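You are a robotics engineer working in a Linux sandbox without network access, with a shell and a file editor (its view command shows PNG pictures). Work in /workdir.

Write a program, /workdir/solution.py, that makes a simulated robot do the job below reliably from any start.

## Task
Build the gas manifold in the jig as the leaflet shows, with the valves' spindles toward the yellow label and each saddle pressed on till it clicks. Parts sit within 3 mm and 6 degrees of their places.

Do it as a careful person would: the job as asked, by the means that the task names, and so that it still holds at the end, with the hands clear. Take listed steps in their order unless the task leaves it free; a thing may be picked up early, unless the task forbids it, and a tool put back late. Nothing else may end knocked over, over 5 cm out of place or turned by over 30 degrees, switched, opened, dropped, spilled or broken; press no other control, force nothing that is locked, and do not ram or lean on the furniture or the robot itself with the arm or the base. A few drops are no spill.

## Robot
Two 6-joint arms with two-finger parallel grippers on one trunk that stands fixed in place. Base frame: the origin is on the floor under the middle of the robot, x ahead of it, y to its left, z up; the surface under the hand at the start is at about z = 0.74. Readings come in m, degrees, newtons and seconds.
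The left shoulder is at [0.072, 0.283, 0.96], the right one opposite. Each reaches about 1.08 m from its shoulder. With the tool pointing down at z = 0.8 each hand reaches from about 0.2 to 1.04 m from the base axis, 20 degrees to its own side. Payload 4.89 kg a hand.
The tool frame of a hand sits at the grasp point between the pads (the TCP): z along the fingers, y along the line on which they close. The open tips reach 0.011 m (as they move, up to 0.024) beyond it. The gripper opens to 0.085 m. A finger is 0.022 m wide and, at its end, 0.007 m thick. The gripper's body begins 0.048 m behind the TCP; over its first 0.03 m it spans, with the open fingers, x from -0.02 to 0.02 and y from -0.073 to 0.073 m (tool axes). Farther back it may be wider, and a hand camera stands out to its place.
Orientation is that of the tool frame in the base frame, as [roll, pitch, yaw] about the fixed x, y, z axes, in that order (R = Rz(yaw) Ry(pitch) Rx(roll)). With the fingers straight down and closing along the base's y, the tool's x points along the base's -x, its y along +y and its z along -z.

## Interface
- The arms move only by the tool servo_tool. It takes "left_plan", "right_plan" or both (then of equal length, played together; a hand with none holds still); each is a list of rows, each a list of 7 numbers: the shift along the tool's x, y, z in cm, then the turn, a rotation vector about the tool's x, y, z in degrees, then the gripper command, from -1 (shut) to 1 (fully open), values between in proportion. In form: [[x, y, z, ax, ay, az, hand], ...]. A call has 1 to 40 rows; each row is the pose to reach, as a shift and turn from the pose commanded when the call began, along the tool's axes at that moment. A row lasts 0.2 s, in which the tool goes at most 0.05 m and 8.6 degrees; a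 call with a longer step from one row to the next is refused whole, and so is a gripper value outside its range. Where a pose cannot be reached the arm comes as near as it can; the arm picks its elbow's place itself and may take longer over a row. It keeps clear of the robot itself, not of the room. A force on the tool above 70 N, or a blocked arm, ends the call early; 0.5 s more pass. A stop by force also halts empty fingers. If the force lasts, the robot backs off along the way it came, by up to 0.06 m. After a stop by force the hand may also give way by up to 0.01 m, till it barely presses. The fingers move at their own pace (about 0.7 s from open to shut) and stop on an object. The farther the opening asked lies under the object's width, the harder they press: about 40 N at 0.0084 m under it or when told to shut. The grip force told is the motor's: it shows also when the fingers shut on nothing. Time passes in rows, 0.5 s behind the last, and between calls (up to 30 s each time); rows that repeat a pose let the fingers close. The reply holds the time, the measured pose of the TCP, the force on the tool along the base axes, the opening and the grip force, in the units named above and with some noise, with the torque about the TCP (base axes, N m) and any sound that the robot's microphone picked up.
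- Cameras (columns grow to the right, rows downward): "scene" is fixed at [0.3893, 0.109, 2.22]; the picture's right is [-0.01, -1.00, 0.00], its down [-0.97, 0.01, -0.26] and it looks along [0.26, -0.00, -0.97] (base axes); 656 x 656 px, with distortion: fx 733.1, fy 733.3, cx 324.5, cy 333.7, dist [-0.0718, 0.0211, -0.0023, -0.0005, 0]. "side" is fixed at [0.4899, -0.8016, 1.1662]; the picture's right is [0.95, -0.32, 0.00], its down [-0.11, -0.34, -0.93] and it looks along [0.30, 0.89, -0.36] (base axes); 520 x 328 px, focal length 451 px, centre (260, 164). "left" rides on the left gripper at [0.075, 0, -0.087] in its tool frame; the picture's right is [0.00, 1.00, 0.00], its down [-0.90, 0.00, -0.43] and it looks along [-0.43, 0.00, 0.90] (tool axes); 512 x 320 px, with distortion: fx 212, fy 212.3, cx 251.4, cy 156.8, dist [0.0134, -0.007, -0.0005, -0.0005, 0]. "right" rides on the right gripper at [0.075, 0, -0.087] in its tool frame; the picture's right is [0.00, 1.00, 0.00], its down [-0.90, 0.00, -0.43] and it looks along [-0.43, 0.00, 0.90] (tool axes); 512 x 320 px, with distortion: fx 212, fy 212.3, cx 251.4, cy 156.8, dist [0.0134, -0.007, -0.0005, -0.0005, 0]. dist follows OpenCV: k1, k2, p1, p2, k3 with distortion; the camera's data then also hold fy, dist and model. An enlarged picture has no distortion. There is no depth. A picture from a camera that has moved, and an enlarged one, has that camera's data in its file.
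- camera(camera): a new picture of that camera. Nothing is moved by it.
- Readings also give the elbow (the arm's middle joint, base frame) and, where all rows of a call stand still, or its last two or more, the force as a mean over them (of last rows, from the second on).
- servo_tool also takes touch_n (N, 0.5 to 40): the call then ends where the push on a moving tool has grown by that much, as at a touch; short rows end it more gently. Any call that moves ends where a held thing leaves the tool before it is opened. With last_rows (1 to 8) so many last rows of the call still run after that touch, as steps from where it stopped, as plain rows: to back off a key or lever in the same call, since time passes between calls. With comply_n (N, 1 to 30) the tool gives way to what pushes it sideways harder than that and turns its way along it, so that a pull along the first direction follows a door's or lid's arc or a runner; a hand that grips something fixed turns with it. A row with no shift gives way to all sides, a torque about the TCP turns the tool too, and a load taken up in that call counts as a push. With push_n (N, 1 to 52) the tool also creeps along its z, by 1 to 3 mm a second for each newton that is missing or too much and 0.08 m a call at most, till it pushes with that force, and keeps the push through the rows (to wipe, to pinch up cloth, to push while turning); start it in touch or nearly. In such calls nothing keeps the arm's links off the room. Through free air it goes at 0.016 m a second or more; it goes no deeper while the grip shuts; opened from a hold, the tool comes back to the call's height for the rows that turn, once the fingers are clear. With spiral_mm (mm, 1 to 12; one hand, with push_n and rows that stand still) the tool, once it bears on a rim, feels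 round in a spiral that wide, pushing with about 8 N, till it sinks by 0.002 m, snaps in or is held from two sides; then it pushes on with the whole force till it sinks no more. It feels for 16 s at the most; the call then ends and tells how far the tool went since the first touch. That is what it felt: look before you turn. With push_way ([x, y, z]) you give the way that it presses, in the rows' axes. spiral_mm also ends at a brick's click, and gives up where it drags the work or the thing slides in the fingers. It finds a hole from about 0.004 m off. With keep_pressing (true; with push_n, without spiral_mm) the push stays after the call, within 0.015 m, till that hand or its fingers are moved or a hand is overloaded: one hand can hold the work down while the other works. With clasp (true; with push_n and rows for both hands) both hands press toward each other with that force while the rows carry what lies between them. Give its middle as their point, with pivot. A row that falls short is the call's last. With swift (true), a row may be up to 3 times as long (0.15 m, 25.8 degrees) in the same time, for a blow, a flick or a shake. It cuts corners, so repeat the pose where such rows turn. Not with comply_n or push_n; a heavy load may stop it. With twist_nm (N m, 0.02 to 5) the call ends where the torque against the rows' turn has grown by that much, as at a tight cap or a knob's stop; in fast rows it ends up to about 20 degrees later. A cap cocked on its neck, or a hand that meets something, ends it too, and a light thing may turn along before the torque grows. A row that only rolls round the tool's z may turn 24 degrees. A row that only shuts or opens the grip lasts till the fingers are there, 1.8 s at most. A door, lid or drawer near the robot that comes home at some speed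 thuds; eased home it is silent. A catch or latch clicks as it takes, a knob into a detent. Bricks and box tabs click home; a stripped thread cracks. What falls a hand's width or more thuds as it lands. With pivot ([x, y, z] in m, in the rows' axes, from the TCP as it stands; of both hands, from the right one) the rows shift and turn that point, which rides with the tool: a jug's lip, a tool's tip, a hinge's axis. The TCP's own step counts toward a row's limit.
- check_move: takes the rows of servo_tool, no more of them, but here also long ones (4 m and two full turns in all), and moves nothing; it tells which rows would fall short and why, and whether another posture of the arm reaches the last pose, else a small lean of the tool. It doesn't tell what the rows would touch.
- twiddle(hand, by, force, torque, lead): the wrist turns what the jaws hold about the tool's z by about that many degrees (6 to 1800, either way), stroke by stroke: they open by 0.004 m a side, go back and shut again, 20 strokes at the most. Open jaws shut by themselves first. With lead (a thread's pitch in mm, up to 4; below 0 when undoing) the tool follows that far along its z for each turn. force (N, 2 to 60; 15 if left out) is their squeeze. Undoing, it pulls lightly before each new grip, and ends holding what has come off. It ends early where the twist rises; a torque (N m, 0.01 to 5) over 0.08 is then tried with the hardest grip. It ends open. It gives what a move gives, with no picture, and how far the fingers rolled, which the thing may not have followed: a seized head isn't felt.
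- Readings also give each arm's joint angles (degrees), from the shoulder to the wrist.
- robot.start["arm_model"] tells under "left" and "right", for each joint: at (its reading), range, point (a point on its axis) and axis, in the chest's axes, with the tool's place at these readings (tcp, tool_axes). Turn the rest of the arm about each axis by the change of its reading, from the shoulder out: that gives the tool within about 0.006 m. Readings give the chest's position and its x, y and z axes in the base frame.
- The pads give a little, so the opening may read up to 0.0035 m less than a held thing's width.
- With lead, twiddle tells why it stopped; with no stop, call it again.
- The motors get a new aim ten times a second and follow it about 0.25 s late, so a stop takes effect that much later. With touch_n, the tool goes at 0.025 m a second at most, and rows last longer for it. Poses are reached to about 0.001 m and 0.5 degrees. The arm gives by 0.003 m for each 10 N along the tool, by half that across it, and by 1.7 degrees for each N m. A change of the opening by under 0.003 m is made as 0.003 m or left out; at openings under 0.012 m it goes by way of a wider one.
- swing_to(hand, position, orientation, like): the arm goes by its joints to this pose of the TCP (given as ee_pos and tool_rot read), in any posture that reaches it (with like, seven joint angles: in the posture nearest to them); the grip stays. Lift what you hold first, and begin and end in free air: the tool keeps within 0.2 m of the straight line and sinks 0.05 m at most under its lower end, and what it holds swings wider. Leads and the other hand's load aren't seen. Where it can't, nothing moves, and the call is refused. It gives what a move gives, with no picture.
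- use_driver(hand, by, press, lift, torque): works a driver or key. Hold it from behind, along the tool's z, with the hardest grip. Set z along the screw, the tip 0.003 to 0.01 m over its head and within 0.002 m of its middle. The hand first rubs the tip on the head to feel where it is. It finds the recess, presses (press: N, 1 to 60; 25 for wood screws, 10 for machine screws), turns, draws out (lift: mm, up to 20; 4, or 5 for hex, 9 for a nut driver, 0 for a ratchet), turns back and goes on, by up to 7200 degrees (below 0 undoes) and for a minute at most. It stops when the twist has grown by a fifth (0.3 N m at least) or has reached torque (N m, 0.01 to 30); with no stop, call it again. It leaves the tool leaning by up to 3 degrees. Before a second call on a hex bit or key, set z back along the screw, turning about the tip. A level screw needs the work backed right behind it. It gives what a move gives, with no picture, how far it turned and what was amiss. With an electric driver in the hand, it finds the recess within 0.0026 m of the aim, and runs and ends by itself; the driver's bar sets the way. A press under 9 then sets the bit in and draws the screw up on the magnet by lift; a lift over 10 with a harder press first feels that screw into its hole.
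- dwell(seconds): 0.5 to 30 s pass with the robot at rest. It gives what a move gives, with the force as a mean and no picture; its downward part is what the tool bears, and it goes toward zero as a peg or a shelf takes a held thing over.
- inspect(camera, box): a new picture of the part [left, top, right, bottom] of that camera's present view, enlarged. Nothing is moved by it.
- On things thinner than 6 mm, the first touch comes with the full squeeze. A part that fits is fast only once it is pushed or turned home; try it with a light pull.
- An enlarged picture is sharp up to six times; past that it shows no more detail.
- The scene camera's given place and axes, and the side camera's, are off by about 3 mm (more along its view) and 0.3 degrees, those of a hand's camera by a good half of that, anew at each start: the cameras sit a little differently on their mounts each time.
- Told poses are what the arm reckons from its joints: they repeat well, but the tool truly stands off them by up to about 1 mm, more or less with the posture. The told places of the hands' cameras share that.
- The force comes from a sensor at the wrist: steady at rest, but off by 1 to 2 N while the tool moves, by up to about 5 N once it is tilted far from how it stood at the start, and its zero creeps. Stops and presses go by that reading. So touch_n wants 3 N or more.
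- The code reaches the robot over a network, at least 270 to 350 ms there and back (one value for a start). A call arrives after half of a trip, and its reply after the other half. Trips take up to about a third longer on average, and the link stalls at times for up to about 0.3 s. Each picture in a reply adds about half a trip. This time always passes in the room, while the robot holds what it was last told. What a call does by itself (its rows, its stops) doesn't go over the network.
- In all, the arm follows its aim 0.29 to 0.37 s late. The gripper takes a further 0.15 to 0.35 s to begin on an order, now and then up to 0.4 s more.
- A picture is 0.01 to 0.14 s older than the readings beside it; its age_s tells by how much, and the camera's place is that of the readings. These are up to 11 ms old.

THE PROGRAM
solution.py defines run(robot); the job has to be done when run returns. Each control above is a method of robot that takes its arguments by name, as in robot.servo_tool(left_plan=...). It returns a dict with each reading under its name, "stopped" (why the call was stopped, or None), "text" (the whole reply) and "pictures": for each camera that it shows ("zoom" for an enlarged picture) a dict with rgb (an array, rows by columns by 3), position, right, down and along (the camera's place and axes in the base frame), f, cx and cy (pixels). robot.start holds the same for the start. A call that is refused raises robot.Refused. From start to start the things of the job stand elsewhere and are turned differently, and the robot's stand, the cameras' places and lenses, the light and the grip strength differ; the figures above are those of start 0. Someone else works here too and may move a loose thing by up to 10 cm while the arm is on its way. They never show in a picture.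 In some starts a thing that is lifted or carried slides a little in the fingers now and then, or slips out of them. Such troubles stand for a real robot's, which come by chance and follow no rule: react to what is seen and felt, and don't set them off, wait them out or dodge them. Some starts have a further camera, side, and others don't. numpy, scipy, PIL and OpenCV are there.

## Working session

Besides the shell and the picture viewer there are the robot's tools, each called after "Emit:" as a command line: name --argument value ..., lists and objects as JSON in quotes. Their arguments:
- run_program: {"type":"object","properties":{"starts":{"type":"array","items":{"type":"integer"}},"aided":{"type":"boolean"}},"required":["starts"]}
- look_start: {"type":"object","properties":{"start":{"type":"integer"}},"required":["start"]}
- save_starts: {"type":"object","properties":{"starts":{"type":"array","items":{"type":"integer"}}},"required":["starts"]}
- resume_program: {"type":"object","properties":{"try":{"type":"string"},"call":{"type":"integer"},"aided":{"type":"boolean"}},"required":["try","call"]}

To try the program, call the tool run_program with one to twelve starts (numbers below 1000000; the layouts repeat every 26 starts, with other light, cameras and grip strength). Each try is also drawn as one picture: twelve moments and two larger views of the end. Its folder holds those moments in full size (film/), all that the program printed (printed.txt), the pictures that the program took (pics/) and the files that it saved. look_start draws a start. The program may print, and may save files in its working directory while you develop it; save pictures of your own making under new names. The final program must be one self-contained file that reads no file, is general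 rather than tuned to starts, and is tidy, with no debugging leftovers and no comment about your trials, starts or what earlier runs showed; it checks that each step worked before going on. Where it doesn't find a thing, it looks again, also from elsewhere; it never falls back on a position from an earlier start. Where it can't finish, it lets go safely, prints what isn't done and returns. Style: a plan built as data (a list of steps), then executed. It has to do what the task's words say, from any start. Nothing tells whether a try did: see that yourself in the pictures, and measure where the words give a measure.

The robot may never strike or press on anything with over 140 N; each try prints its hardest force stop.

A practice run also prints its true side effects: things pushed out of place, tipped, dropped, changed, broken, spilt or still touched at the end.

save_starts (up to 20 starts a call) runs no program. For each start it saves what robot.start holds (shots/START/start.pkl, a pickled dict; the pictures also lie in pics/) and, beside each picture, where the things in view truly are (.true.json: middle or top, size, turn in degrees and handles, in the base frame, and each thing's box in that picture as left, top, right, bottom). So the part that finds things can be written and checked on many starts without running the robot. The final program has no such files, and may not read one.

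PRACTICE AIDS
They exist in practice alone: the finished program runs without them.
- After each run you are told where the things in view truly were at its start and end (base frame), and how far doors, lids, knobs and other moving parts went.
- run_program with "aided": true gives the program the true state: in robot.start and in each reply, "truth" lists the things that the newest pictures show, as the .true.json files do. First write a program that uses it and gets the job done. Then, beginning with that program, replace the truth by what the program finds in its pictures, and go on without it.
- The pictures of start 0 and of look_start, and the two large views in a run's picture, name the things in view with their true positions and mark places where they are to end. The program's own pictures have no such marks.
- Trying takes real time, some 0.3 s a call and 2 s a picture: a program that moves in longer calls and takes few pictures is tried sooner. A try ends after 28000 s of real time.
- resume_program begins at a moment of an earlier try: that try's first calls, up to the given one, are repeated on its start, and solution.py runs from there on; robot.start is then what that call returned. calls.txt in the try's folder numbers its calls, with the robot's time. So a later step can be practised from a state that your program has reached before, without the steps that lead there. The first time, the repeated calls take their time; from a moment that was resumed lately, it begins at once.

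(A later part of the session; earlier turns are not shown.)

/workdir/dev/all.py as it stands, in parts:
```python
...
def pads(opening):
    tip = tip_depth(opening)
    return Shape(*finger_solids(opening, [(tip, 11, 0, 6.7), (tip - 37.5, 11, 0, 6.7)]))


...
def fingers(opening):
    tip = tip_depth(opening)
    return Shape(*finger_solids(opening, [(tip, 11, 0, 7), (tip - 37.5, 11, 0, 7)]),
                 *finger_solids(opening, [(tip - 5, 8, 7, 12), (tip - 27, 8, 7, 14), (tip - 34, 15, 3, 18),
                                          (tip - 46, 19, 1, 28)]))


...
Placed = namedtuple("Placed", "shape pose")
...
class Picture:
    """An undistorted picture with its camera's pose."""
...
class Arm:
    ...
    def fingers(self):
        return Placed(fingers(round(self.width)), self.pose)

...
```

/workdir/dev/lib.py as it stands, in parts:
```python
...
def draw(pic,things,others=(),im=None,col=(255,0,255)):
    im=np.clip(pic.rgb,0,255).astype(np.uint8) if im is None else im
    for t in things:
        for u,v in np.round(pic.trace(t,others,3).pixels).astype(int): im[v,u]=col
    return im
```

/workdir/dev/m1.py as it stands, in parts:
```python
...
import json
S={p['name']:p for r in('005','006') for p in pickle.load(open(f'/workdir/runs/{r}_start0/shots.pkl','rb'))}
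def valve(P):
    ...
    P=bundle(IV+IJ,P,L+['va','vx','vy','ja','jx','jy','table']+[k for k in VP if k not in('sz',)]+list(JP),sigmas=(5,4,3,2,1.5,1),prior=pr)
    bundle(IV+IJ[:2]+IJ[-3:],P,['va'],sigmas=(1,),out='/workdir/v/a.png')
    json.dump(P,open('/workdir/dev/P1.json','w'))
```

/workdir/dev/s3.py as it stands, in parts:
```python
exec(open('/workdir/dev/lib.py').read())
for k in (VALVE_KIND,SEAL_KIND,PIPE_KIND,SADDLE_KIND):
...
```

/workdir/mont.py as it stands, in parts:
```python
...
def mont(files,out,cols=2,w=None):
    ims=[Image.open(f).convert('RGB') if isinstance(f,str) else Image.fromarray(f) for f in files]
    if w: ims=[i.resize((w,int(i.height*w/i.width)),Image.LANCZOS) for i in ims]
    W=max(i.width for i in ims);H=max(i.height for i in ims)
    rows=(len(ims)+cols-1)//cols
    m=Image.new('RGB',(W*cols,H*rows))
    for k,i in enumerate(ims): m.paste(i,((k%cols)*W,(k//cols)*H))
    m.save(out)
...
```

```bash
cd /workdir && cat dev/src/50_bench.py dev/src/60_reach.py dev/src/70_planner.py
```

```text
# ---------------------------------------------------------------- the bench

TOP_GRAIN = 0.8
BEYOND_REACH = 80
FOUND = 0.62
LYING = (10, 10, 0.02, 0.02, 0.02, 10)
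GRID = (BENCH_AREA[1] - BENCH_AREA[0]).astype(int)


def top_view(tiles, masks=None):
    """Pictures from one place, joined into one that looks straight down; and where it has content."""
    eye = tiles[0].eye
    size = (GRID[::-1] / TOP_GRAIN).astype(int)
    view = Picture(np.zeros((*size[::-1], 3)), frame([[0, -1, 0], [-1, 0, 0], [0, 0, -1]], eye),
                   (eye[2] - BENCH_Z) / TOP_GRAIN, (BENCH_AREA[1] - eye[:2])[::-1] / TOP_GRAIN)
    weights = np.zeros(size[::-1], np.float32)
    for tile, mask in zip(tiles, masks or [False] * len(tiles)):
        quad = np.float32([(0.4, 0.4), (0.6, 0.4), (0.6, 0.6), (0.4, 0.6)] * tile.size)
        warp = cv2.getPerspectiveTransform(quad, np.float32(view.project(eye + tile.rays(quad) * 500)))
        content = np.pad(np.ones(tile.size[::-1], np.uint8) & ~np.asarray(mask), 1)
        weight = cv2.warpPerspective(cv2.distanceTransform(content, cv2.DIST_L2, 3)[1:-1, 1:-1] ** 2, warp, size)
        view.rgb += weight[..., None] * cv2.warpPerspective(tile.rgb, warp, size, borderMode=cv2.BORDER_REPLICATE)
        weights += weight
    view.rgb /= np.maximum(weights, 1e-3)[..., None]
    return view, weights > 9


def peaks_of(mask, scale, least):
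    """The pixels where a mask is densest, densest first, no two within about twice the scale."""
    shrink = max(1, int(scale / TOP_GRAIN / 4))
    small = cv2.resize(np.float32(mask), None, fx=1 / shrink, fy=1 / shrink, interpolation=cv2.INTER_AREA)
    sigma = scale / TOP_GRAIN / shrink
    density = cv2.GaussianBlur(small, (0, 0), sigma)
    while density.max() * 2 * np.pi * scale ** 2 > least:
        peak = cv2.minMaxLoc(density)[3]
        yield (np.array(peak) + 0.5) * shrink - 0.5
        cv2.circle(density, peak, int(2.5 * sigma), 0, -1)


def to_grid(mask):
    """A top view's mask as a map over the bench, indexed by x and y in mm."""
    return cv2.resize(np.uint8(mask[::-1, ::-1]), tuple(GRID[::-1]), interpolation=cv2.INTER_NEAREST) > 0


def cells(points):
    index = np.clip((points[..., :2] - BENCH_AREA[0] + 0.5).astype(np.int32), 0, GRID - 1)
    return index[..., 0], index[..., 1]


class Bench:
    """What lies on the bench, as far as it has been seen."""

    def __init__(self):
        self.things = []
        self.top = np.zeros(GRID, bool)
        self.bare = np.zeros(GRID, bool)
        self.clutter = np.zeros(GRID, bool)

    def all(self, *kinds):
        return [thing for thing in self.things if thing.kind in kinds]

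    def loose(self, kind):
        return [thing for thing in self.all(kind) if not thing.built]

    @property
    def jig(self):
        return next(iter(self.all(JIG_KIND)), None)

    def near(self, point, distance, but=None):
        return [thing for thing in self.things if thing is not but
                and np.linalg.norm(thing.middle - point) < distance + thing.shape.radius]

    def correct(self, thing, pose, about):
        """Notes a pose seen from close by. What is built follows the jig, and what was only
        surveyed shares the survey's error."""
        offset = apply(pose, about) - apply(thing.pose, about)
        for other in self.things:
            if thing.kind is JIG_KIND and other.built:
                other.pose = pose @ inv(thing.pose) @ other.pose
            elif not (thing.seen_close or other.seen_close or other is thing) and np.linalg.norm(offset) < 12:
                other.pose = shift(*offset[:2]) @ other.pose
        thing.pose, thing.seen_close = pose, True

    def forget_loose(self):
        self.things = [thing for thing in self.things if thing.built or thing.kind in (JIG_KIND, LEAFLET_KIND)]
        self.bare[:] = self.clutter[:] = False

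    def survey(self, view, content):
        """Adds the things that a top view shows, and notes where the bench is bare or cluttered."""
        if self.jig:
            match = locate(view, JIG_KIND, [self.jig.pose], 20, LYING, self.near(self.jig.middle, 0, self.jig))
            if match.score > FOUND:
                view = Picture(view.rgb, shift(*(self.jig.pose - match.pose)[:2, 3]) @ view.pose, view.focal, view.centre)
        colours = colour_maps(cv2.GaussianBlur(view.rgb, (0, 0), 0.7)) > 0.5
        green = cv2.morphologyEx(np.uint8(colours[GREEN] & content), cv2.MORPH_OPEN, disc(2))
        top = self.bench_top(green) & content
        odd = top & ~colours[GREEN]
        self.find_large(view, LEAFLET_KIND, odd & colours[PALE], 90, 10000, 50, range(-122, -57, 4))
        odd &= ~view.silhouette(self.all(LEAFLET_KIND), 7)
        self.find_large(view, JIG_KIND, odd & colours[BLUE], 100, 1500, 45)
        self.find_large(view, BOARD_KIND, odd & colours[PALE] & ~view.silhouette(self.things, 4), 40, 2500, 25)
        self.find_large(view, PIPE_KIND, odd & colours[DARK] & ~view.silhouette(self.things, 4), 120, 1500, 110)
        self.find_small(view, odd, colours)
        unknown = np.uint8(odd & ~view.silhouette(self.things, 6))
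        self.top |= to_grid(top)
        self.bare |= to_grid(green > 0)
        self.clutter |= to_grid(cv2.morphologyEx(unknown, cv2.MORPH_OPEN, disc(2)) > 0)
        self.clutter &= ~self.bare

    @staticmethod
    def bench_top(green):
        """The convex region round the large green patches."""
        _, labels, stats, _ = cv2.connectedComponentsWithStats(green)
        large = np.flatnonzero(stats[1:, cv2.CC_STAT_AREA] > 0.05 * green.sum()) + 1
        top = np.zeros_like(green)
        if len(large):
            cv2.fillConvexPoly(top, cv2.convexHull(cv2.findNonZero(np.uint8(np.isin(labels, large)))), 1)
        return cv2.erode(top, disc(4)) > 0

    def match_at(self, view, kind, pixel, radius, rests, yaws=None):
        """The best match of a kind that lies in one of these ways near a pixel."""
        fixtures = self.all(JIG_KIND, BOARD_KIND) if kind.shape.radius < 60 else []
        ray = view.rays(pixel[None])
        reach = view.cast(fixtures, ray)[0][0]
        floor = BENCH_Z if np.isinf(reach) else view.eye[2] + reach * ray[0, 2]
        poses = []
        for rest in rests:
            place = view.on_plane(pixel, (floor + apply(rest, kind.shape.middle)[2]) * UP)
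            poses += [shift(*place[:2], floor) @ turn(z=yaw) @ rest for yaw in yaws or np.arange(0, 360, kind.yaw_step)]
        return locate(view, kind, poses, radius, LYING, tries=3)

    def find_large(self, view, kind, mask, scale, least, radius, yaws=None):
        if self.all(kind):
            return
        for pixel, _ in zip(peaks_of(mask, scale, least), range(3)):
            for rests in ([kind.usual], [rest for _, rest in kind.rests]):
                if rests:
                    score, pose = self.match_at(view, kind, pixel, radius, rests, yaws)
                    LOG(' big', kind.name, round(score, 2), pose[:2, 3].round())
                    if score > FOUND:
                        self.things.append(Thing(kind, pose))
                        return

    def find_small(self, view, odd, colours):
        """Explains what is left, patch by patch, as seals, valves or saddles."""
        label = Placed(Shape(LABEL), self.jig.pose) if self.jig else None
        parts = self.all(VALVE_KIND, SEAL_KIND, PIPE_KIND, SADDLE_KIND)
        vivid = (colours[GOLD] | colours[RED]) & ~view.silhouette(parts + [label] * bool(label), 4)
        left = odd & (vivid | ~view.silhouette(self.things, 4))
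        large = cv2.morphologyEx(np.uint8(left), cv2.MORPH_OPEN, disc(28 / TOP_GRAIN))
        left &= cv2.dilate(large, disc(14 / TOP_GRAIN)) == 0
        left[:int(BEYOND_REACH / TOP_GRAIN)] = False
        for kinds, mask, radius in (([SEAL_KIND], colours[RED], 8), ([VALVE_KIND, SADDLE_KIND], ~colours[RED], 18)):
            for pixel in peaks_of(left & mask, 9, 25):
                u, v = np.round(pixel).astype(int)
                if (left & mask)[max(v - 16, 0):v + 17, max(u - 16, 0):u + 17].sum() * TOP_GRAIN ** 2 < 25:
                    continue
                (score, pose), kind = self.best_small(view, kinds, pixel, radius)
                LOG(' small', kind.name, round(score, 2), pose[:3, 3].round())
                found = Thing(kind, pose)
                if score > FOUND and all(np.linalg.norm(found.middle - old.middle) > 14 for old in self.all(kind)):
                    self.things.append(found)
                    left &= ~view.silhouette([found], 4)

    def best_small(self, view, kinds, pixel, radius):
        matches = [(self.match_at(view, kind, pixel, radius, [kind.usual]), kind) for kind in kinds]
        if max(match.score for match, _ in matches) < FOUND + 0.15:
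            matches += [(self.match_at(view, kind, pixel, radius, [rest for _, rest in kind.rests]), kind)
                        for kind in kinds]
        return max(matches, key=lambda pair: pair[0].score)


# ---------------------------------------------------------------- the arms' reach

SIDES = LEFT, RIGHT = 1, -1
UPPER_ARM, FOREARM, WRIST_ASIDE, WRIST, TOOL = 425.0, 392.0, 134.0, 100.0, 242.0
JOINT_LIMITS = np.array([(-160, 160), (-85, 105), (12, 155), (-55, 260), (25, 155), (-171, 171)])
DOWN = turn(y=180)


def shoulder(side):
    return np.array([60.0, 420.0 * side, 960.0])


def arm_plane(heading):
    """Level unit vectors along and across the plane in which an arm bends."""
    c, s = np.cos(heading), np.sin(heading)
    return np.stack([c, s, 0 * c], -1), np.stack([-s, c, 0 * c], -1)


def posture(side, tools):
    """For a stack of tool poses: the six joint angles (NaN out of reach) and points inside the arm."""
    x, z = tools[:, :3, 0], tools[:, :3, 2]
    wrist = tools[:, :3, 3] - TOOL * z - shoulder(side)
    with np.errstate(invalid="ignore"):
        heading = np.arctan2(wrist[:, 1], wrist[:, 0]) + side * np.arcsin(WRIST_ASIDE / np.hypot(*wrist.T[:2]))
        along, across = arm_plane(heading)
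        link = unit(np.cross(z, across))
        end = wrist - WRIST * link + side * WRIST_ASIDE * across
        bend = np.arccos(((end * end).sum(1) - UPPER_ARM ** 2 - FOREARM ** 2) / (2 * UPPER_ARM * FOREARM))
    lean = (np.arctan2((end * along).sum(1), end[:, 2])
            - np.arctan2(FOREARM * np.sin(bend), UPPER_ARM + FOREARM * np.cos(bend)))
    joints = np.degrees(np.stack([
        heading, lean, bend, lean + bend + np.arctan2(link[:, 2], (link * along).sum(1)),
        np.pi / 2 + side * np.arcsin(np.clip((z * across).sum(1), -1, 1)),
        np.arctan2((np.cross(x, link) * z).sum(1), -(link * x).sum(1))], 1))
    elbow = UPPER_ARM * (np.sin(lean)[:, None] * along + np.cos(lean)[:, None] * UP)
    points = [(elbow + end) / 2, (elbow + 3 * end) / 4, end, end - side * 70 * across, wrist - WRIST * link, wrist]
    return joints, np.nan_to_num(np.stack(points, 1)) + shoulder(side)


def tool_poses(side, joints):
    """The tool poses for a stack of joint angles."""
    heading, lean, bend, pitch, swing, roll = np.radians(joints).T[:, :, None]
    along, across = arm_plane(heading[:, 0])
    pitch, swing = pitch - lean - bend, side * (swing - np.pi / 2)
    end = sum(length * (np.sin(angle) * along + np.cos(angle) * UP)
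              for length, angle in ((UPPER_ARM, lean), (FOREARM, lean + bend)))
    link = np.cos(pitch) * along + np.sin(pitch) * UP
    z = np.cos(swing) * np.cross(across, link) + np.sin(swing) * across
    x = Rotation.from_rotvec(roll * z).apply(-link)
    origin = shoulder(side) + end + WRIST * link - side * WRIST_ASIDE * across + TOOL * z
    poses = np.tile(np.eye(4), (len(joints), 1, 1))
    poses[:, :3] = np.stack([x, np.cross(z, x), z, origin], 2)
    return poses


def joint_room(joints):
    """How far the nearest joint is from its limit; negative out of reach."""
    return np.nan_to_num(np.minimum(joints - JOINT_LIMITS[:, 0], JOINT_LIMITS[:, 1] - joints).min(1), nan=-1)


def in_rows(poses_at):
    """The fewest even samples of a path that a row can each go."""
    count = 1
    while True:
        poses = poses_at(np.linspace(0, 1, count + 1)[:, None])
        steps = inv(poses[:-1]) @ poses[1:]
        excess = max(np.linalg.norm(steps[:, :3, 3], axis=1).max() / 46,
                     np.degrees(Rotation.from_matrix(steps[:, :3, :3]).magnitude()).max() / 8.2)
        if excess <= 1:
            return list(poses[1:])
        count = max(count + 1, int(count * excess))


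def straight(start, end):
    """Rows along a straight line."""
    rotation = rotation_of(end @ inv(start))
    return in_rows(lambda shares: np.array([
        shift(*share * (end - start)[:3, 3]) @ turned_about(start, start[:3, 3], share * rotation)
        for share in shares]))


def swing(side, start, end):
    """Rows along which the joints turn evenly."""
    joints = posture(side, np.array([start, end]))[0]
    return in_rows(lambda shares: tool_poses(side, joints[0] + shares * (joints[1] - joints[0])))


# ---------------------------------------------------------------- planning

HOVER = 45.0
GAP = 12.0
CLUTTER_HEIGHT = 90.0
LEG_COST = 4.0
Leg = namedtuple("Leg", "cost side grip width start end final")


def way_in(tool):
    """The line, as near to upright as the pads allow, on which the open hand comes and goes."""
    return unit(UP - tool[:3, 1] * tool[2, 1])


class Relief:
    """How high the bench is at each place, grown by the margins that fingers, hand and arm need."""

    def __init__(self, bench, without=None):
        heights = np.float32(BENCH_Z + CLUTTER_HEIGHT * (bench.clutter & ~bench.bare))
        for thing in bench.things:
            if thing is not without:
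                points = apply(thing.pose, thing.shape.skin(1.0 if thing.shape.radius < 60 else 2.0))
                np.maximum.at(heights, cells(points), np.float32(points[:, 2]))
        self.tight, self.roomy, self.wide = (cv2.dilate(heights, disc(margin)) for margin in (2, 5, 9))
        self.far = cv2.dilate(heights, np.ones((101, 101), np.uint8))
        self.free = bench.top & (self.roomy < BENCH_Z + 0.5) & cv2.dilate(np.uint8(bench.bare), disc(15)).astype(bool)
        if without is not None:
            self.free[cells(apply(without.pose, without.shape.skin(1.0)))] |= without.pose[2, 3] < BENCH_Z + 40

    @staticmethod
    def room(heights, poses, points):
        """For each pose, how far the lowest of the points that it carries is above the heights."""
        rooms = [np.zeros(0)]
        for start in range(0, len(poses), 400):
            carried = apply(np.float32(poses[start:start + 400]), np.float32(points))
            rooms.append((carried[..., 2] - heights[cells(carried)]).min(1))
        return np.concatenate(rooms)

    def arm_room(self, links):
        return (links[..., 2] - self.far[cells(links)]).min(1) - 62

    def hand_costs(self, tools, width):
        """What it costs to have the hand, open or shut on that width, at each of these poses."""
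        widths = round(width), round(width + GAP)
        tips = np.concatenate([fingers(opening).corners for opening in widths])
        costs = np.full(len(tools), np.inf)
        index = np.flatnonzero(self.room(self.tight, tools, tips) > 0.9)
        body = self.room(self.wide, tools[index], hand_body(widths[1]).skin(14))
        index, body = index[body > 4], body[body > 4]
        skin = np.concatenate([tips, *(fingers(opening).skin(5) for opening in widths)])
        tight, roomy = (self.room(heights, tools[index], skin) for heights in (self.tight, self.roomy))
        costs[index] = np.where(tight > 0.9, ramp(tight, 2.5, 0.9) + 0.7 * ramp(roomy, 0.9, -3) + ramp(body, 14, 4), np.inf)
        return costs

    def tool_costs(self, tools, widths):
        """What it costs the left and the right arm to work at each of these tool poses."""
        costs = np.full((2, len(tools)), np.inf)
        index = np.flatnonzero(tools[:, 2, 2] < -0.48)
        near = tools[index]
        tilt = np.degrees(np.arccos(np.clip(-near[:, 2, 2], -1, 1)))
        style = 0.8 * (tilt / 45) ** 2 + 3 * abs(near[:, 2, 1]) + ramp(near[:, 2, 0], 0.2, -0.8)
        for row, side in enumerate(SIDES):
            joints, links = posture(side, near)
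            room = np.minimum(joint_room(joints), joint_room(posture(side, shift(z=HOVER) @ near)[0]))
            clear = self.arm_room(links)
            costs[row, index] = np.where((room > 0) & (clear > 0), style + ramp(room, 14, 0) + ramp(clear, 20, 0), np.inf)
        for width in np.unique(widths):
            index = np.flatnonzero((widths == width) & (costs.min(0) < np.inf))
            costs[:, index] += self.hand_costs(tools[index], width)
        return costs

    def grip_costs(self, kind, pose, grips, widths):
        """For each arm and grip on a part at a pose: the cost, and the twin of the pose that gives it."""
        tools = (pose @ np.array(kind.twins))[:, None] @ grips
        costs = self.tool_costs(tools.reshape(-1, 4, 4), np.tile(widths, len(tools)))
        costs = costs.reshape(2, len(tools), -1)
        return costs.min(1), costs.argmin(1)

    def stops(self, kind, start, goal):
        """Free places on the bench, the handiest first, each as the poses that the part could take there."""
        room = cv2.distanceTransform(np.pad(np.uint8(self.free), 1), cv2.DIST_L2, 5)[1:-1:10, 1:-1:10]
        places = np.stack(np.indices(room.shape), -1) * 10 + BENCH_AREA[0]
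        reach = np.minimum(*(np.linalg.norm(places - shoulder(side)[:2], axis=2) for side in BOTH))
        detour = sum(np.linalg.norm(places - pose[:2, 3], axis=2) for pose in (start, goal))
        costs = np.where(room > 42, detour / 500 + 2 * ramp(room, 90, 42) + 4 * ramp(reach, 820, 1020), np.inf)
        yaws = [0] if kind.yaw_step == 360 else range(0, 360, 30)
        while costs.min() < np.inf:
            best = np.unravel_index(costs.argmin(), costs.shape)
            poses = [shift(*places[best], BENCH_Z) @ turn(z=yaw) @ rest
                     for tipping, rest in kind.rests if tipping > 20 for yaw in yaws]
            yield costs[best], [pose for pose in poses if self.free[cells(apply(pose, kind.shape.skin(5)))].all()]
            costs[np.linalg.norm(places - places[best], axis=2) < 90] = np.inf

    def path(self, side, start, end, opening, load=np.zeros((0, 3))):
        """Rows from one pose in free air to another, over everything between; load: points in the hand."""
        opening = round(opening)
        points = np.concatenate([fingers(opening).skin(5), hand_body(opening).skin(14), load])
        for rise in (0, 25, 50, 80, 120, 160, 210, 260):
            height = max(start[2, 3], end[2, 3]) + rise
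            for ends in ([(start, end)] if rise == 0 else []) + [[raised(side, pose, height) for pose in (start, end)]]:
                rows = swing(side, *ends)
                joints = posture(side, np.array([ends[0], *rows]))[0]
                shares = np.linspace(0, len(rows), 5 * len(rows) + 1)
                tools = tool_poses(side, np.stack([np.interp(shares, range(len(joints)), q) for q in joints.T], 1))
                if self.room(self.wide, tools, points).min() > 14 and self.arm_room(posture(side, tools)[1]).min() > 0:
                    return ([*straight(start, ends[0]), ends[0]] * (ends[0] is not start) + rows
                            + [ends[1], *straight(ends[1], end)] * (ends[1] is not end))
        raise Trouble("no free way for the arm")


def raised(side, pose, height):
    """The pose at a greater height, drawn toward the shoulder as far as the arm needs."""
    if height - pose[2, 3] < 1:
        return pose
    inward = unit((shoulder(side) - pose[:3, 3]) * [1, 1, 0])
    for pull in range(0, 200, 10):
        higher = shift(*pull * inward + (height - pose[2, 3]) * UP) @ pose
        if posture(side, higher[None])[0][0, 2] > 8:
            break
    return higher


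class Planner:
    """Finds the first leg of the cheapest way to bring a part to a goal.
    Shunned are the (side, tool pose) pairs with which it has failed before."""

    def __init__(self, bench, thing, goal, shunned):
        self.thing, self.kind, self.relief = thing, thing.kind, Relief(bench, thing)
        self.stops = self.relief.stops(self.kind, thing.pose, goal)
        self.ends, self.tolls = [goal], [0.0]
        self.grips = grips = self.kind.grips()
        self.take, twins = self.relief.grip_costs(self.kind, thing.pose, grips.poses, grips.widths)
        self.put = self.relief.grip_costs(self.kind, goal, grips.poses, grips.widths)[0]
        self.starts = thing.pose @ np.array(self.kind.twins)[twins]
        for side, tool in shunned:
            tools = self.starts[SIDES.index(side)] @ grips.poses
            self.take[SIDES.index(side)] += 3 * ((np.linalg.norm(tools[:, :3, 3] - tool[:3, 3], axis=1) < 30)
                                                 & ((tools[:, :3, :3] * tool[:3, :3]).sum((1, 2)) > 2.9))

    def add_stops(self, count):
        for _, (toll, poses) in zip(range(count), self.stops):
            self.ends += poses
            self.tolls += [toll] * len(poses)

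    def promising(self):
        """Of each family of grips, those that are best for taking, for putting, and for both."""
        chosen = set()
        for costs in np.concatenate([self.take, self.put, self.take + self.put]) + self.grips.costs:
            order = np.argsort(costs)[:np.isfinite(costs).sum()]
            chosen.update(order[np.unique(self.grips.families[order], return_index=True)[1]])
        return np.array(sorted(chosen), int)

    def first_leg(self, thorough=False):
        """The first of up to three legs by way of the stops added so far, or None."""
        if self.take.min() == np.inf:
            return None
        chosen = self.promising()
        if thorough:
            chosen = np.union1d(chosen, np.arange(0, len(self.grips.costs), 3))
        poses, widths, own, _ = (field[chosen] for field in self.grips)
        costs = np.array([self.put[:, chosen]]
                         + [self.relief.grip_costs(self.kind, end, poses, widths)[0] for end in self.ends[1:]])
        to_go = np.array([0] + [np.inf] * (len(costs) - 1))
        for _ in range(2):
            held = (costs + to_go[:, None, None]).min(0) + own
            to_go[1:] = LEG_COST + np.array(self.tolls[1:]) + (costs[1:] + held).min((1, 2), initial=np.inf)
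        totals = self.take[:, chosen] + own + costs + to_go[:, None, None]
        if totals.min() == np.inf:
            return None
        end, row, grip = np.unravel_index(totals.argmin(), totals.shape)
        leg = Leg(totals.min(), SIDES[row], poses[grip], widths[grip], self.starts[row, chosen[grip]], None, None)
        return self.ending(leg, end)[1]

    def ending(self, leg, end):
        """The cost of ending a leg at one of the ends, and that leg."""
        costs, twins = self.relief.grip_costs(self.kind, self.ends[end], leg.grip[None], [leg.width])
        row = SIDES.index(leg.side)
        return (costs[row, 0] + self.tolls[end],
                leg._replace(end=self.ends[end] @ self.kind.twins[twins[row, 0]], final=end == 0))

    def set_down(self, leg):
        """The leg, ended at a stop on the bench instead; None if there is none."""
        self.add_stops(5)
        cost, leg = min((self.ending(leg, end) for end in range(1, len(self.ends))),
                        key=lambda pair: pair[0], default=(np.inf, None))
        return leg if cost < np.inf else None


def plan_leg(bench, things, goal, shunned):
    """Of these parts, the planner and the first leg of the one that is best brought to the goal."""
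    planners = [Planner(bench, thing, goal, shunned) for thing in things]
    for stops, thorough in ((0, False), (4, False), (4, True)):
        options = []
        for planner in planners:
            planner.add_stops(stops)
            leg = planner.first_leg(thorough)
            if leg:
                options.append((planner, leg))
                if stops:
                    break
        if options:
            planner, leg = min(options, key=lambda option: option[1].cost)
            if not stops and leg.cost > LEG_COST + 4:
                planner.add_stops(4)
                leg = planner.first_leg()
            return planner, leg
    raise Trouble("no grip can take the part there")
```

```bash
cd /workdir && cat dev/src/80_arm.py dev/src/90_work.py dev/dbg.py dev/lib.py dev/ed.py dev/mk.sh mont.py
```

```text
# ---------------------------------------------------------------- the robot

ROWS_PER_CALL = 20
WIDEST = 85.2


class Link:
    """The robot, with its latest readings and the clicks that it has heard."""

    def __init__(self, robot):
        self.robot, self.readings, self.clicks = robot, robot.start, 0

    def call(self, control, **arguments):
        try:
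            reply = getattr(self.robot, control)(**arguments)
        except self.robot.Refused as refusal:
            raise Trouble(f"{control} was refused: {refusal}") from refusal
        heard = [line for line in reply.get("text", "").splitlines() if line.startswith("heard")]
        self.clicks += any("snap" in line or "click" in line for line in heard)
        if heard or reply.get("stopped") and "as was asked" not in reply["stopped"]: LOG("  !!", heard, reply.get("stopped"))
        if "left_ee_pos" in reply:
            self.readings = reply
        return reply

    def enlarge(self, camera, plain, points):
        """The camera's data and picture of the part of its view where the points are; None if they are outside."""
        pixels = plain.project(points)
        low, high = np.clip([pixels.min(0), pixels.max(0)], 0, plain.size)
        if (high - low).min() < 4:
            return None
        half = plain.size / 2 * np.clip(((high - low) / plain.size).max(), 1 / 6, 1)
        middle = np.clip((low + high) / 2, half, plain.size - half)
        box = np.round([*middle - half, *middle + half]).astype(int).tolist()
        return self.call("inspect", camera=camera, box=box)["pictures"]["zoom"]

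    def scene_view(self):
        plain = Picture.from_reply(self.robot.start["pictures"]["scene"])
        (x0, y0), (x1, y1) = BENCH_AREA
        half = (x1 - x0) / 4 + 15, (y1 - y0) / 6 + 15
        tiles = [self.enlarge("scene", plain, section(2, BENCH_Z + 10, rect(*half, (x, y))))
                 for x in np.linspace(x0, x1, 5)[1::2] for y in np.linspace(y0, y1, 7)[1::2]]
        return top_view([Picture.from_reply(tile) for tile in tiles if tile])


class Arm:
    def __init__(self, link, name, side):
        self.link, self.name, self.side = link, name, side
        self.opening = self.width
        self.plain = Picture.from_reply(link.robot.start["pictures"][name])
        self.mount = inv(self.pose) @ self.plain.pose
        self.parking = shift(360, 580 * side, 970) @ turn(z=25 * side) @ DOWN

    @property
    def pose(self):
        readings = self.link.readings
        axes = Rotation.from_euler("xyz", readings[self.name + "_tool_rot"], degrees=True).as_matrix()
        return frame(axes, np.array(readings[self.name + "_ee_pos"]) * 1000)

    @property
    def width(self):
        return self.link.readings[self.name + "_gripper_width"] * 1000

    @property
    def fingers(self):
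        return Placed(fingers(round(self.width)), self.pose)

    def play(self, poses, opening=None, touch=None):
        """Goes through the poses, a row each. Returns whether a touch ended it; any other stop is trouble."""
        self.opening = self.opening if opening is None else min(max(opening, 0), WIDEST)
        options = {"touch_n": touch} if touch else {}
        base = self.pose
        for first in range(0, len(poses), ROWS_PER_CALL):
            steps = inv(base) @ np.array(poses[first:first + ROWS_PER_CALL])
            rows = [[*step[:3, 3] / 10, *rotation_of(step), 2 * self.opening / WIDEST - 1] for step in steps]
            stopped = self.link.call("servo_tool", **{self.name + "_plan": np.round(rows, 4).tolist()}, **options)["stopped"]
            if stopped and touch and "as was asked" in stopped:
                return True
            if stopped:
                raise Trouble(stopped)
            base = base @ steps[-1]
        return False

    def grip(self, opening):
        self.play([self.pose] * 2, opening)

    def go(self, rows, opening=None):
        """Plays rows through free air and checks that the tool got there."""
        self.play([*rows, rows[-1]], opening)
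        distance, angle = apart(self.pose, rows[-1])
        if distance > 8 or angle > 3:
            raise Trouble(f"the {self.name} arm fell short by {distance:.0f} mm and {angle:.0f} degrees")

    def creep(self, start, end, touch):
        """Goes to the start, then slowly on to the end, unless it touches something first."""
        shares = np.linspace(0, 1, int(apart(start, end)[0] / 2.5) + 2)[1:]
        rows = [shift(*share * (end - start)[:3, 3]) @ start for share in shares]
        return self.play(straight(self.pose, start) + rows, touch=touch)

    def look(self, points):
        """An enlarged picture of the points from the hand's camera."""
        camera = self.pose @ self.mount
        data = self.link.enlarge(self.name, Picture(self.plain.rgb, camera, self.plain.focal, self.plain.centre), points)
        if data is None:
            raise Trouble("the hand's camera doesn't see the place")
        return Picture.from_reply(data, frame(Picture.from_reply(data).pose[:3, :3], camera[:3, 3]))

    def calibrate(self):
        """Finds where the camera sits on the hand, from a picture of the pads."""
        self.grip(55)
        tool, shape = self.pose, pads(self.width)
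        picture = self.look(apply(tool, around(shape, 8)))
        seen = search(picture, shape, [tool], 4, 0.5, normal=picture.pose[:3, 2])[0].pose
        seen = refine([picture], shape, seen, (3, 3, 5, 0.01, 0.01, 0.01), 1.0, axes=picture.pose[:3, :3])
        offset = (inv(tool) @ seen)[:3, 3]
        LOG("calib", self.name, offset.round(2), round(search(picture, shape, [seen], 0, 0.5)[0].score, 2)); KEEP("calib", picture, Placed(shape, seen), [], tool=tool, width=self.width)
        if np.linalg.norm(offset) < 10:
            self.mount = shift(*-offset) @ self.mount


def around(shape, margin):
    """The corners of a box round the shape."""
    low, high = shape.corners.min(0) - margin, shape.corners.max(0) + margin
    return np.array([np.where(pick, low, high) for pick in np.ndindex(2, 2, 2)])


# ---------------------------------------------------------------- the work

# seat: the part's pose in the jig. base: what it is lined up with. entry: from what height
# over the seat it may meet things. drop: how far over the seat it is let go. press: whether
# it is pressed till it clicks.
Step = namedtuple("Step", "name kind seat base entry drop press")

PLAN = [
    *(Step(f"valve {n} in its nest", VALVE_KIND, shift(x, 0, 16), JIG_KIND, 8, 0, False)
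      for n, x in enumerate(NESTS, 1)),
    *(Step(f"seal {n} on its spigot", SEAL_KIND, shift(x, 0, 42), VALVE_KIND, 10, 4, False)
      for n, x in enumerate(NESTS, 1)),
    Step("pipe on the valves", PIPE_KIND, shift(0, 0, 44), JIG_KIND, 22, 0, False),
    *(Step(f"saddle {n} clicked on", SADDLE_KIND, shift(x, 0, 35.8), JIG_KIND, 12, 0, True)
      for n, x in enumerate(NESTS, 1)),
]
ATTEMPTS = 9
SEEN = 0.55
STANDING = (8, 8, 1.0, 0.3, 0.3, 6)
FIXED = (8, 8, 1.5, 0.01, 0.01, 0.3)
IN_HAND = (2.5, 0.4, 2.5, 0.7, 5, 0.7)
FREE = (3, 3, 2, 4, 4, 4)
LOOKOUTS = [(LEFT, 700, 470), (LEFT, 960, 470), (LEFT, 860, 50), (RIGHT, 700, 0), (RIGHT, 700, -380), (RIGHT, 960, -380)]


class Worker:
    def __init__(self, robot):
        self.link, self.bench = Link(robot), Bench()
        self.arms = {LEFT: Arm(self.link, "left", LEFT), RIGHT: Arm(self.link, "right", RIGHT)}
        self.shunned = []
        self.stale = True

    # ---- getting about

    def travel(self, arm, pose, opening=None, load=None, grip=None):
        if pose is not arm.parking:
            self.park(self.arms[-arm.side])
        points = apply(inv(grip), load.shape.skin(4)) if load else np.zeros((0, 3))
        width = max(arm.width, opening or 0)
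        arm.go(Relief(self.bench, load).path(arm.side, arm.pose, pose, width, points), opening)

    def park(self, *arms):
        for arm in arms or self.arms.values():
            if apart(arm.pose, arm.parking)[0] > 30:
                self.travel(arm, arm.parking)

    def withdraw(self, arm, width):
        """Opens the fingers and takes the hand up off the part."""
        arm.grip(width + GAP)
        arm.play(straight(arm.pose, shift(*HOVER * way_in(arm.pose)) @ arm.pose) + [shift(*HOVER * way_in(arm.pose)) @ arm.pose])

    # ---- looking

    def survey(self, kind):
        """Looks over the bench, with the hands' cameras too if the jig or such a part doesn't show."""
        self.park()
        self.bench.forget_loose()
        view, content = self.link.scene_view()
        self.bench.survey(view, content)
        KEEP('survey', view, None, self.bench.things, content=content)
        for side, x, y in LOOKOUTS:
            if self.bench.jig and self.bench.loose(kind):
                break
            self.look_out(self.arms[side], np.array([x, y, BENCH_Z]))
        if not (self.bench.jig and self.bench.loose(kind)):
            raise Trouble(f"no {kind.name if self.bench.jig else 'jig'} was found")
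        self.stale = False

    def look_out(self, arm, point):
        """Surveys the bench round a point from above it."""
        heading = np.degrees(np.arctan2(*(point - shoulder(arm.side))[1::-1]))
        above = shift(*point + 340 * UP) @ turn(z=heading) @ shift(x=-70) @ DOWN
        self.travel(arm, above, WIDEST)
        picture = arm.look(section(2, BENCH_Z, rect(160, 230, point[:2])))
        mask = picture.silhouette([arm.fingers, Placed(hand_body(round(arm.width)), arm.pose)][:1], 8)
        self.bench.survey(*top_view([picture], [mask]))

    def close_look(self, arm, thing, about, size, slack, held=()):
        """Finds a thing, by what shows of it round one of its points, and notes where it is."""
        point = apply(thing.pose, about)
        radius = 8 if thing.seen_close else 16
        picture = arm.look(point + (size + radius) * np.concatenate([np.eye(3), -np.eye(3)]) * [1, 1, 0.5])
        others = [arm.fingers, *held, *self.bench.near(point, size + 20, but=thing)]
        turns = (0, -7, 7) if thing.shape.radius < 60 and thing.kind.yaw_step < 360 and not thing.built else (0,)
        poses = [turned_about(thing.pose, point, angle * UP) for angle in turns]
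        score, pose = locate(picture, thing.kind, poses, radius, slack, others, about=about)
        LOG(" look", thing.kind.name, round(score, 2), (apply(pose, about) - point).round(1), rotation_of(pose @ inv(thing.pose)).round(1)); KEEP("look", picture, Placed(thing.shape, pose), others, prior=thing.pose, about=about)
        if score < SEEN:
            raise Trouble(f"the {thing.kind.name} isn't where it was")
        self.bench.correct(thing, pose, about)
        return pose

    def look_in_hand(self, arm, thing, grip):
        """The grip as it is now, should the part have slid in the fingers."""
        tool = arm.pose
        pose, pinch = tool @ inv(grip), apply(tool, (tip_depth(arm.width) - 6) * UP)
        picture = arm.look(apply(pose, around(thing.shape, 8)))
        poses = [turned_about(pose, pinch, angle * tool[:3, 1]) for angle in (0, -8, 8, -16, 16)]
        score, found = locate(picture, thing.kind, poses, 8, IN_HAND, [arm.fingers], tool[:3, :3],
                              picture.pose[:3, 2], apply(inv(pose), pinch))
        LOG(" hand", round(score, 2), apply(inv(tool) @ found @ inv(pose), pinch).round(1) - apply(inv(tool), pinch).round(1), rotation_of(inv(tool) @ found @ grip).round(1), round(arm.width, 1)); KEEP("hand", picture, Placed(thing.shape, found), [arm.fingers], prior=pose, tool=tool)
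        if score < SEEN:
            raise Trouble(f"the {thing.kind.name} isn't in the fingers as it should be")
        return inv(found) @ tool

    # ---- moving a part

    def take(self, arm, thing, leg):
        """Picks the part up; False if it lies otherwise than the leg assumed."""
        self.travel(arm, shift(*HOVER * way_in(leg.start @ leg.grip)) @ leg.start @ leg.grip, leg.width + GAP)
        thing.pose = leg.start
        about = apply(leg.grip, 15 * UP) if thing.shape.radius > 60 else thing.shape.middle
        known = thing.seen_close
        seen = self.close_look(arm, thing, about, min(thing.shape.radius, 150), STANDING)
        distance, angle = apart(seen, leg.start, about)
        if distance > (4 if known else 10) or angle > 7:
            return False
        tool = seen @ leg.grip
        way = way_in(tool)
        arm.go(straight(arm.pose, shift(*(HOVER - 8) * way) @ tool))
        if arm.creep(shift(*12 * way) @ tool, tool, 6):
            if apart(arm.pose, tool)[0] > 2.5:
                raise Trouble(f"the hand met something on its way to the {thing.kind.name}")
            arm.play([shift(*1.5 * way) @ arm.pose])
        arm.grip(leg.width - thing.kind.squeeze)
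        LOG(" shut", round(arm.width, 1), self.link.readings[arm.name + "_grasp_force"], (inv(tool) @ arm.pose)[:3, 3].round(1))
        if abs(arm.width - leg.width) > 3:
            raise Trouble(f"the fingers didn't shut on the {thing.kind.name} as they should")
        arm.go([shift(z=rise) @ arm.pose for rise in (3, 8, 16, 30, HOVER)])
        return True

    def aim(self, arm, thing, leg, step):
        """Carries the part over the leg's end; returns that end and the grip, both as they are seen there."""
        self.travel(arm, shift(z=HOVER) @ leg.end @ leg.grip, load=thing, grip=leg.grip)
        grip = self.look_in_hand(arm, thing, leg.grip)
        thing.pose = arm.pose @ inv(grip)
        if not leg.final:
            return leg.end, grip
        twin = inv(self.bench.jig.pose @ step.seat) @ leg.end
        if step.base is JIG_KIND:
            about = apply(inv(self.bench.jig.pose), apply(leg.end @ leg.grip, 20 * UP))
            jig = self.close_look(arm, self.bench.jig, about, 160 if thing.shape.radius > 60 else 80, FIXED)
            return jig @ step.seat @ twin, grip
        valve = min(self.bench.all(VALVE_KIND), key=lambda valve: apart(valve.pose, leg.end)[0])
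        before = valve.pose
        spigot = apply(self.close_look(arm, valve, 26 * UP, 28, STANDING), 26 * UP)
        valve.pose = before
        return frame(self.bench.jig.pose[:3, :3], spigot) @ twin, grip

    def lower(self, arm, thing, end, grip, entry):
        """Lowers the part onto its end till it is there or bears on something; returns the height left."""
        tool = end @ grip
        arm.go(straight(arm.pose, shift(z=HOVER - 8) @ tool))
        touched = arm.creep(shift(z=entry + 3) @ tool, shift(z=-1.5) @ tool, 4)
        thing.pose = arm.pose @ inv(grip)
        LOG(" lowered", touched, (arm.pose - tool)[:3, 3].round(1), self.link.readings[arm.name + "_force"])
        return (arm.pose - tool)[2, 3]

    def press(self, arm):
        """Presses straight down, harder and harder, till there is a click."""
        clicks = self.link.clicks
        for force in (14, 8, 8, 8):
            arm.play([shift(z=-depth) @ arm.pose for depth in np.arange(1, force + 1)], touch=force)
            LOG(" press", self.link.readings[arm.name + "_force"], arm.pose[2, 3].round(1))
            if self.link.clicks > clicks:
                break

    def carry(self, planner, leg, step):
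        """Does one leg. Returns whether the part is now built in."""
        arm, thing = self.arms[leg.side], planner.thing
        if not self.take(arm, thing, leg):
            return False
        end, grip = self.aim(arm, thing, leg, step)
        clicks = self.link.clicks
        left = self.lower(arm, thing, end, grip, step.entry if leg.final else 3)
        if leg.final and step.press and left < 8:
            self.press(arm)
            arm.play([shift(z=6) @ arm.pose])
        self.withdraw(arm, leg.width)
        thing.pose, thing.seen_close = end, True
        if not leg.final:
            return False
        seat = thing.pose = shift(z=-step.drop) @ end if False else end
        about = apply(leg.grip, 15 * UP) if thing.shape.radius > 60 else thing.shape.middle
        seen = self.close_look(arm, thing, about, min(thing.shape.radius, 150), FREE)
        distance, angle = apart(seen, seat, about)
        thing.built = distance < 2.4 and (angle < 5 or thing.kind is SEAL_KIND) and (not step.press or self.link.clicks > clicks)
        if thing.built:
            thing.pose = seat
        return thing.built

    def do(self, step):
        """Works at a step till it is done; raises the last trouble if it can't."""
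        last = Trouble("it wouldn't go into its place")
        for _ in range(ATTEMPTS):
            try:
                if self.stale or not self.bench.loose(step.kind):
                    self.survey(step.kind)
                goal = self.bench.jig.pose @ step.seat
                planner, leg = plan_leg(self.bench, self.bench.loose(step.kind), shift(z=step.drop) @ goal, self.shunned)
                if leg.final:
                    leg = leg._replace(end=shift(z=-step.drop) @ leg.end)
                LOG("LEG t", self.link.readings["time_s"], step.name, "LR"[leg.side < 0], leg.start[:2, 3].round(), "w", leg.width, "c %.1f" % leg.cost, "tilt", np.degrees(np.arcsin([(leg.start @ leg.grip)[2, 0], (leg.end @ leg.grip)[2, 0]])).round(), "" if leg.final else leg.end[:2, 3].round())
                if self.carry(planner, leg, step):
                    return
            except Trouble as trouble:
                LOG("TROUBLE", trouble)
                last, self.stale = trouble, True
                self.free_hands()
        raise last

    def free_hands(self):
        for arm in self.arms.values():
            if arm.pose[2, 3] < BENCH_Z + 150:
                self.withdraw(arm, max(arm.width, 20))

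    def start(self):
        for arm in self.arms.values():
            arm.calibrate()


def run(robot):
    worker = Worker(robot)
    done = 0
    try:
        worker.start()
        for step in PLAN:
            worker.do(step)
            done += 1
    except Trouble as trouble:
        print(f"Stopped: {trouble}. Not done: {', '.join(step.name for step in PLAN[done:])}.")
    worker.park()
import pickle as _pk
_log=open('log.txt','w'); _n=[0]
def LOG(*a):
    print(*a,file=_log,flush=True)
    if str(a[0]).startswith(('TROUBLE',)): print(str(a[1])[:150])
def KEEP(name,pic,thing,others,**kw):
    _n[0]+=1
    nm=lambda s:next((k for k,v in globals().items() if v is s),None)
    o=[(nm(t.shape) or round(2*abs(t.shape.corners[:,1]).min()),t.pose) for t in others]
    _pk.dump(dict(name=name,jpg=cv2.imencode('.png',np.clip(pic.rgb,0,255).astype(np.uint8))[1],pose=pic.pose,focal=pic.focal,centre=pic.centre,thing=thing and (nm(thing.shape),thing.pose),others=o,**kw),open('k%03d.pkl'%_n[0],'wb'))
    print('   #%d'%_n[0],file=_log,flush=True)
import sys,glob,pickle,json,time
sys.path.insert(0,'/workdir')
from mont import mont
def LOG(*a): pass
def KEEP(*a,**k): pass
exec(compile(''.join(open(f).read() for f in sorted(glob.glob('/workdir/dev/src/*.py'))),'/workdir/dev/all.py','exec'))
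open('/workdir/dev/all.py','w').write(''.join(open(f).read() for f in sorted(glob.glob('/workdir/dev/src/*.py'))))
def yaw_of(T): return np.degrees(np.arctan2(T[1,0],T[0,0]))
def draw(pic,things,others=(),im=None,col=(255,0,255)):
    im=np.clip(pic.rgb,0,255).astype(np.uint8) if im is None else im
    for t in things:
        for u,v in np.round(pic.trace(t,others,3).pixels).astype(int): im[v,u]=col
    return im
import os
os.chdir('/workdir/dev/src')
def sub(f,a,b,n=1):
    import glob
    f=glob.glob(str(f)+'*')[0]; s=open(f).read(); assert a in s,(f,a); open(f,'w').write(s.replace(a,b) if n==0 else s.replace(a,b,n))
def cut(f,a,b,new):
    import glob
    f=glob.glob(str(f)+'*')[0]; s=open(f).read(); i=s.index(a); j=s.index(b,i) if b else len(s); open(f,'w').write(s[:i]+new+s[j:])
cd /workdir; cat dev/src/*.py dev/dbg.py > solution.py; python3 -m py_compile solution.py
import sys
from PIL import Image
def mont(files,out,cols=2,w=None):
    ims=[Image.open(f).convert('RGB') if isinstance(f,str) else Image.fromarray(f) for f in files]
    if w: ims=[i.resize((w,int(i.height*w/i.width)),Image.LANCZOS) for i in ims]
    W=max(i.width for i in ims);H=max(i.height for i in ims)
    rows=(len(ims)+cols-1)//cols
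    m=Image.new('RGB',(W*cols,H*rows))
    for k,i in enumerate(ims): m.paste(i,((k%cols)*W,(k//cols)*H))
    m.save(out)
if __name__=='__main__':
    mont(sys.argv[4:],sys.argv[1],int(sys.argv[2]),int(sys.argv[3]) or None)
```

```bash
cd /workdir && cat > dev/kv.py <<'EOF'
# usage: kv.py run out cols width n1 n2 ...   (viewer for k###.pkl)
exec(open('/workdir/dev/lib.py').read())
def load(run,n):
    d=pickle.load(open(f'{run}/k{int(n):03d}.pkl','rb'))
    pic=Picture(cv2.imdecode(d['jpg'],1),d['pose'],d['focal'],d['centre'])
    def sh(nm): return globals()[nm] if isinstance(nm,str) else fingers(nm or 0)
    d['pic']=pic
    d['O']=[Placed(sh(a),b) for a,b in d['others']]
    if d['thing']: d['T']=Placed(globals()[d['thing'][0]] if d['thing'][0] else pads(d['width']),d['thing'][1])
    return d
def render(d,n=''):
    pic=d['pic']
    im=np.clip(pic.rgb,0,255).astype(np.uint8).copy()
    if d['thing']:
        if 'prior' in d: draw(pic,[Placed(d['T'].shape,d['prior'])],d['O'],im,(0,255,255))
        draw(pic,[d['T']],d['O'],im)
    else: draw(pic,d['O'],[],im)
    cv2.putText(im,f"{n} {d['name']}",(5,20),0,0.7,(255,255,0),2)
    return im
if __name__=='__main__':
    run=glob.glob('/workdir/runs/'+sys.argv[1]+'*')[0]
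    mont([render(load(run,n),n) for n in sys.argv[5:]],'/workdir/v/'+sys.argv[2]+'.png',int(sys.argv[3]),int(sys.argv[4]) or None)
EOF
cat runs/010_start0/log.txt | head -90; python3 dev/kv.py 010_start0 a 2 0 1 2
```

```text
calib left [ 2.89 -1.54 -2.82] 0.39
   #1
calib right [-2.54 -2.43  0.85] 0.4
   #2
 big leaflet 1.06 [1055.  130.]
 big jig 1.04 [831.  94.]
 big seal board 0.3 [1226. -335.]
 big seal board 0.31 [1173. -354.]
 big seal board 1.0 [ 933. -296.]
 big pipe 0.99 [689.  12.]
 small seal 1.13 [ 929. -316.  760.]
 small seal 1.1 [ 921. -357.  760.]
 small seal 1.1 [ 936. -275.  760.]
 small seal 1.08 [ 943. -234.  760.]
 small valve 1.26 [719. 381. 740.]
 small valve 1.14 [900. 550. 740.]
 small valve 1.09 [896. 383. 740.]
 small valve 1.07 [1067.  411.  740.]
 small saddle 1.02 [ 927. -118.  748.]
 small saddle 0.84 [956.  38. 748.]
 small saddle 0.91 [936. -30. 748.]
 small saddle 0.99 [ 676. -199.  748.]
 small valve 0.34 [1074.  339.  753.]
   #3
LEG t 11.6 valve 1 in its nest L [896. 383.] w 26.0 c 1.7 tilt [ 0. -0.] 
 look valve 1.41 [-1.   4.7 -0.3] [-0.1 -0.  -0.5]
   #4
 shut 26.0 33.9 [-0.9 -0.5  0.2]
 hand 1.07 [ 0.   0.1 -0.6] [0.1 0.1 0.4] 26.0
   #5
 look jig 1.0 [ 0.4 -0.5  0.6] [-0.  -0.  -0.1]
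   #6
 lowered True [-0.3 -0.3  7.6] [-0.4, -0.1, -0.4]
 look valve 1.2 [-0.5  4.   2.9] [-23.6   0.2   0.1]
   #7
LEG t 49.7 valve 1 in its nest L [831. 203.] w 69.3 c 5.1 tilt [ 6. 30.] 
 look valve 1.24 [-0.1 -0.1 -0.1] [-0.1 -0.   0. ]
   #8
 shut 70.0 38.7 [0.2 0.1 0.1]
 hand 1.41 [-0.1  0.2  0. ] [-0.3 -0.4 -0.4] 70.0
   #9
 look jig 1.04 [-0.1  0.4 -0.2] [-0.   0.  -0.1]
   #10
 lowered False [ 0.2 -0.3 -0.5] [1.0, 0.5, 2.1]
 look valve 1.45 [ 0.1 -0.5 -0.1] [-0.3  0.  -0. ]
   #11
LEG t 73.7 valve 2 in its nest L [718. 385.] w 26.0 c 1.7 tilt [ 0. -0.] 
 look valve 1.24 [-1.   1.3 -0.6] [-0.1 -0.1 -0.4]
   #12
 shut 26.0 36.2 [-0.   0.3  0.3]
 hand 1.16 [0.1 0.1 2.6] [ 0.1 -2.   0.1] 26.0
   #13
 look jig 0.95 [ 0.3  0.3 -0.2] [-0.  -0.   0.1]
   #14
 lowered False [-0.  -0.2  0. ] [-0.6, -0.5, 1.6]
 look valve 1.12 [ 0.2 -0.4 -0.1] [-0.2  0.4 -0.3]
   #15
LEG t 108.8 valve 3 in its nest L [898. 556.] w 26.0 c 1.7 tilt [-0. -0.] 
 look valve 1.14 [0.6 0.2 0.4] [-0.1  0.1  0.5]
   #16
 shut 26.0 35.9 [0.3 0.1 0.4]
 hand 1.06 [0.3 0.1 0.1] [0.2 0.3 0.1] 26.0
   #17
 look jig 0.89 [ 0.2 -0.2  0.1] [-0.  -0.  -0.1]
   #18
 lowered False [ 0.  -0.  -0.4] [-0.4, 0.5, 2.2]
 look valve 1.17 [ 0.  -0.1 -0.1] [-0.   0.4 -0.5]
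   #19
LEG t 135.5 valve 4 in its nest L [1066.  416.] w 8.06 c 8.6 tilt [30. 30.] 
 look valve 1.32 [ 0.1  0.3 -0.3] [ 0.1  0.  -0.4]
   #20
 shut 8.0 39.6 [ 0.6 -0.1 -0. ]
 hand 0.99 [ 0.   0.1 -0.2] [ 0.  -0.3  0.3] 8.0
   #21
 look jig 0.85 [0.6 0.  0.4] [ 0.  -0.  -0.2]
   #22
 lowered True [-0.2 -0.6  2.1] [-2.6, 0.6, -1.8]
 look valve 1.38 [-0.2  0.  -0.4] [ 0.4 -0.6  0.4]
   #23
LEG t 162.8 seal 1 on its spigot R [ 920. -351.] w 15.1 c 3.2 tilt [30. 30.] 
 look seal 1.19 [ 0.2 -5.5  0.9] [ 0.   0.  -1.7]
   #24
 shut 15.6 6.7 [ 0.5  0.1 -0.5]
 hand 1.17 [ 4.8  2.7 -6.7] [-0.1 -3.5  0. ] 15.6
   #25
 look valve 0.89 [ 1.7 -0.5  2.5] [-0.  -0.2  0.3]
   #26
 lowered True [ 0.7 -0.1  6.6] [-0.4, -0.6, 1.4]
 look seal 1.03 [ 0.2 -0.2  5.6] [-2.1  2.3  0. ]
   #27
```

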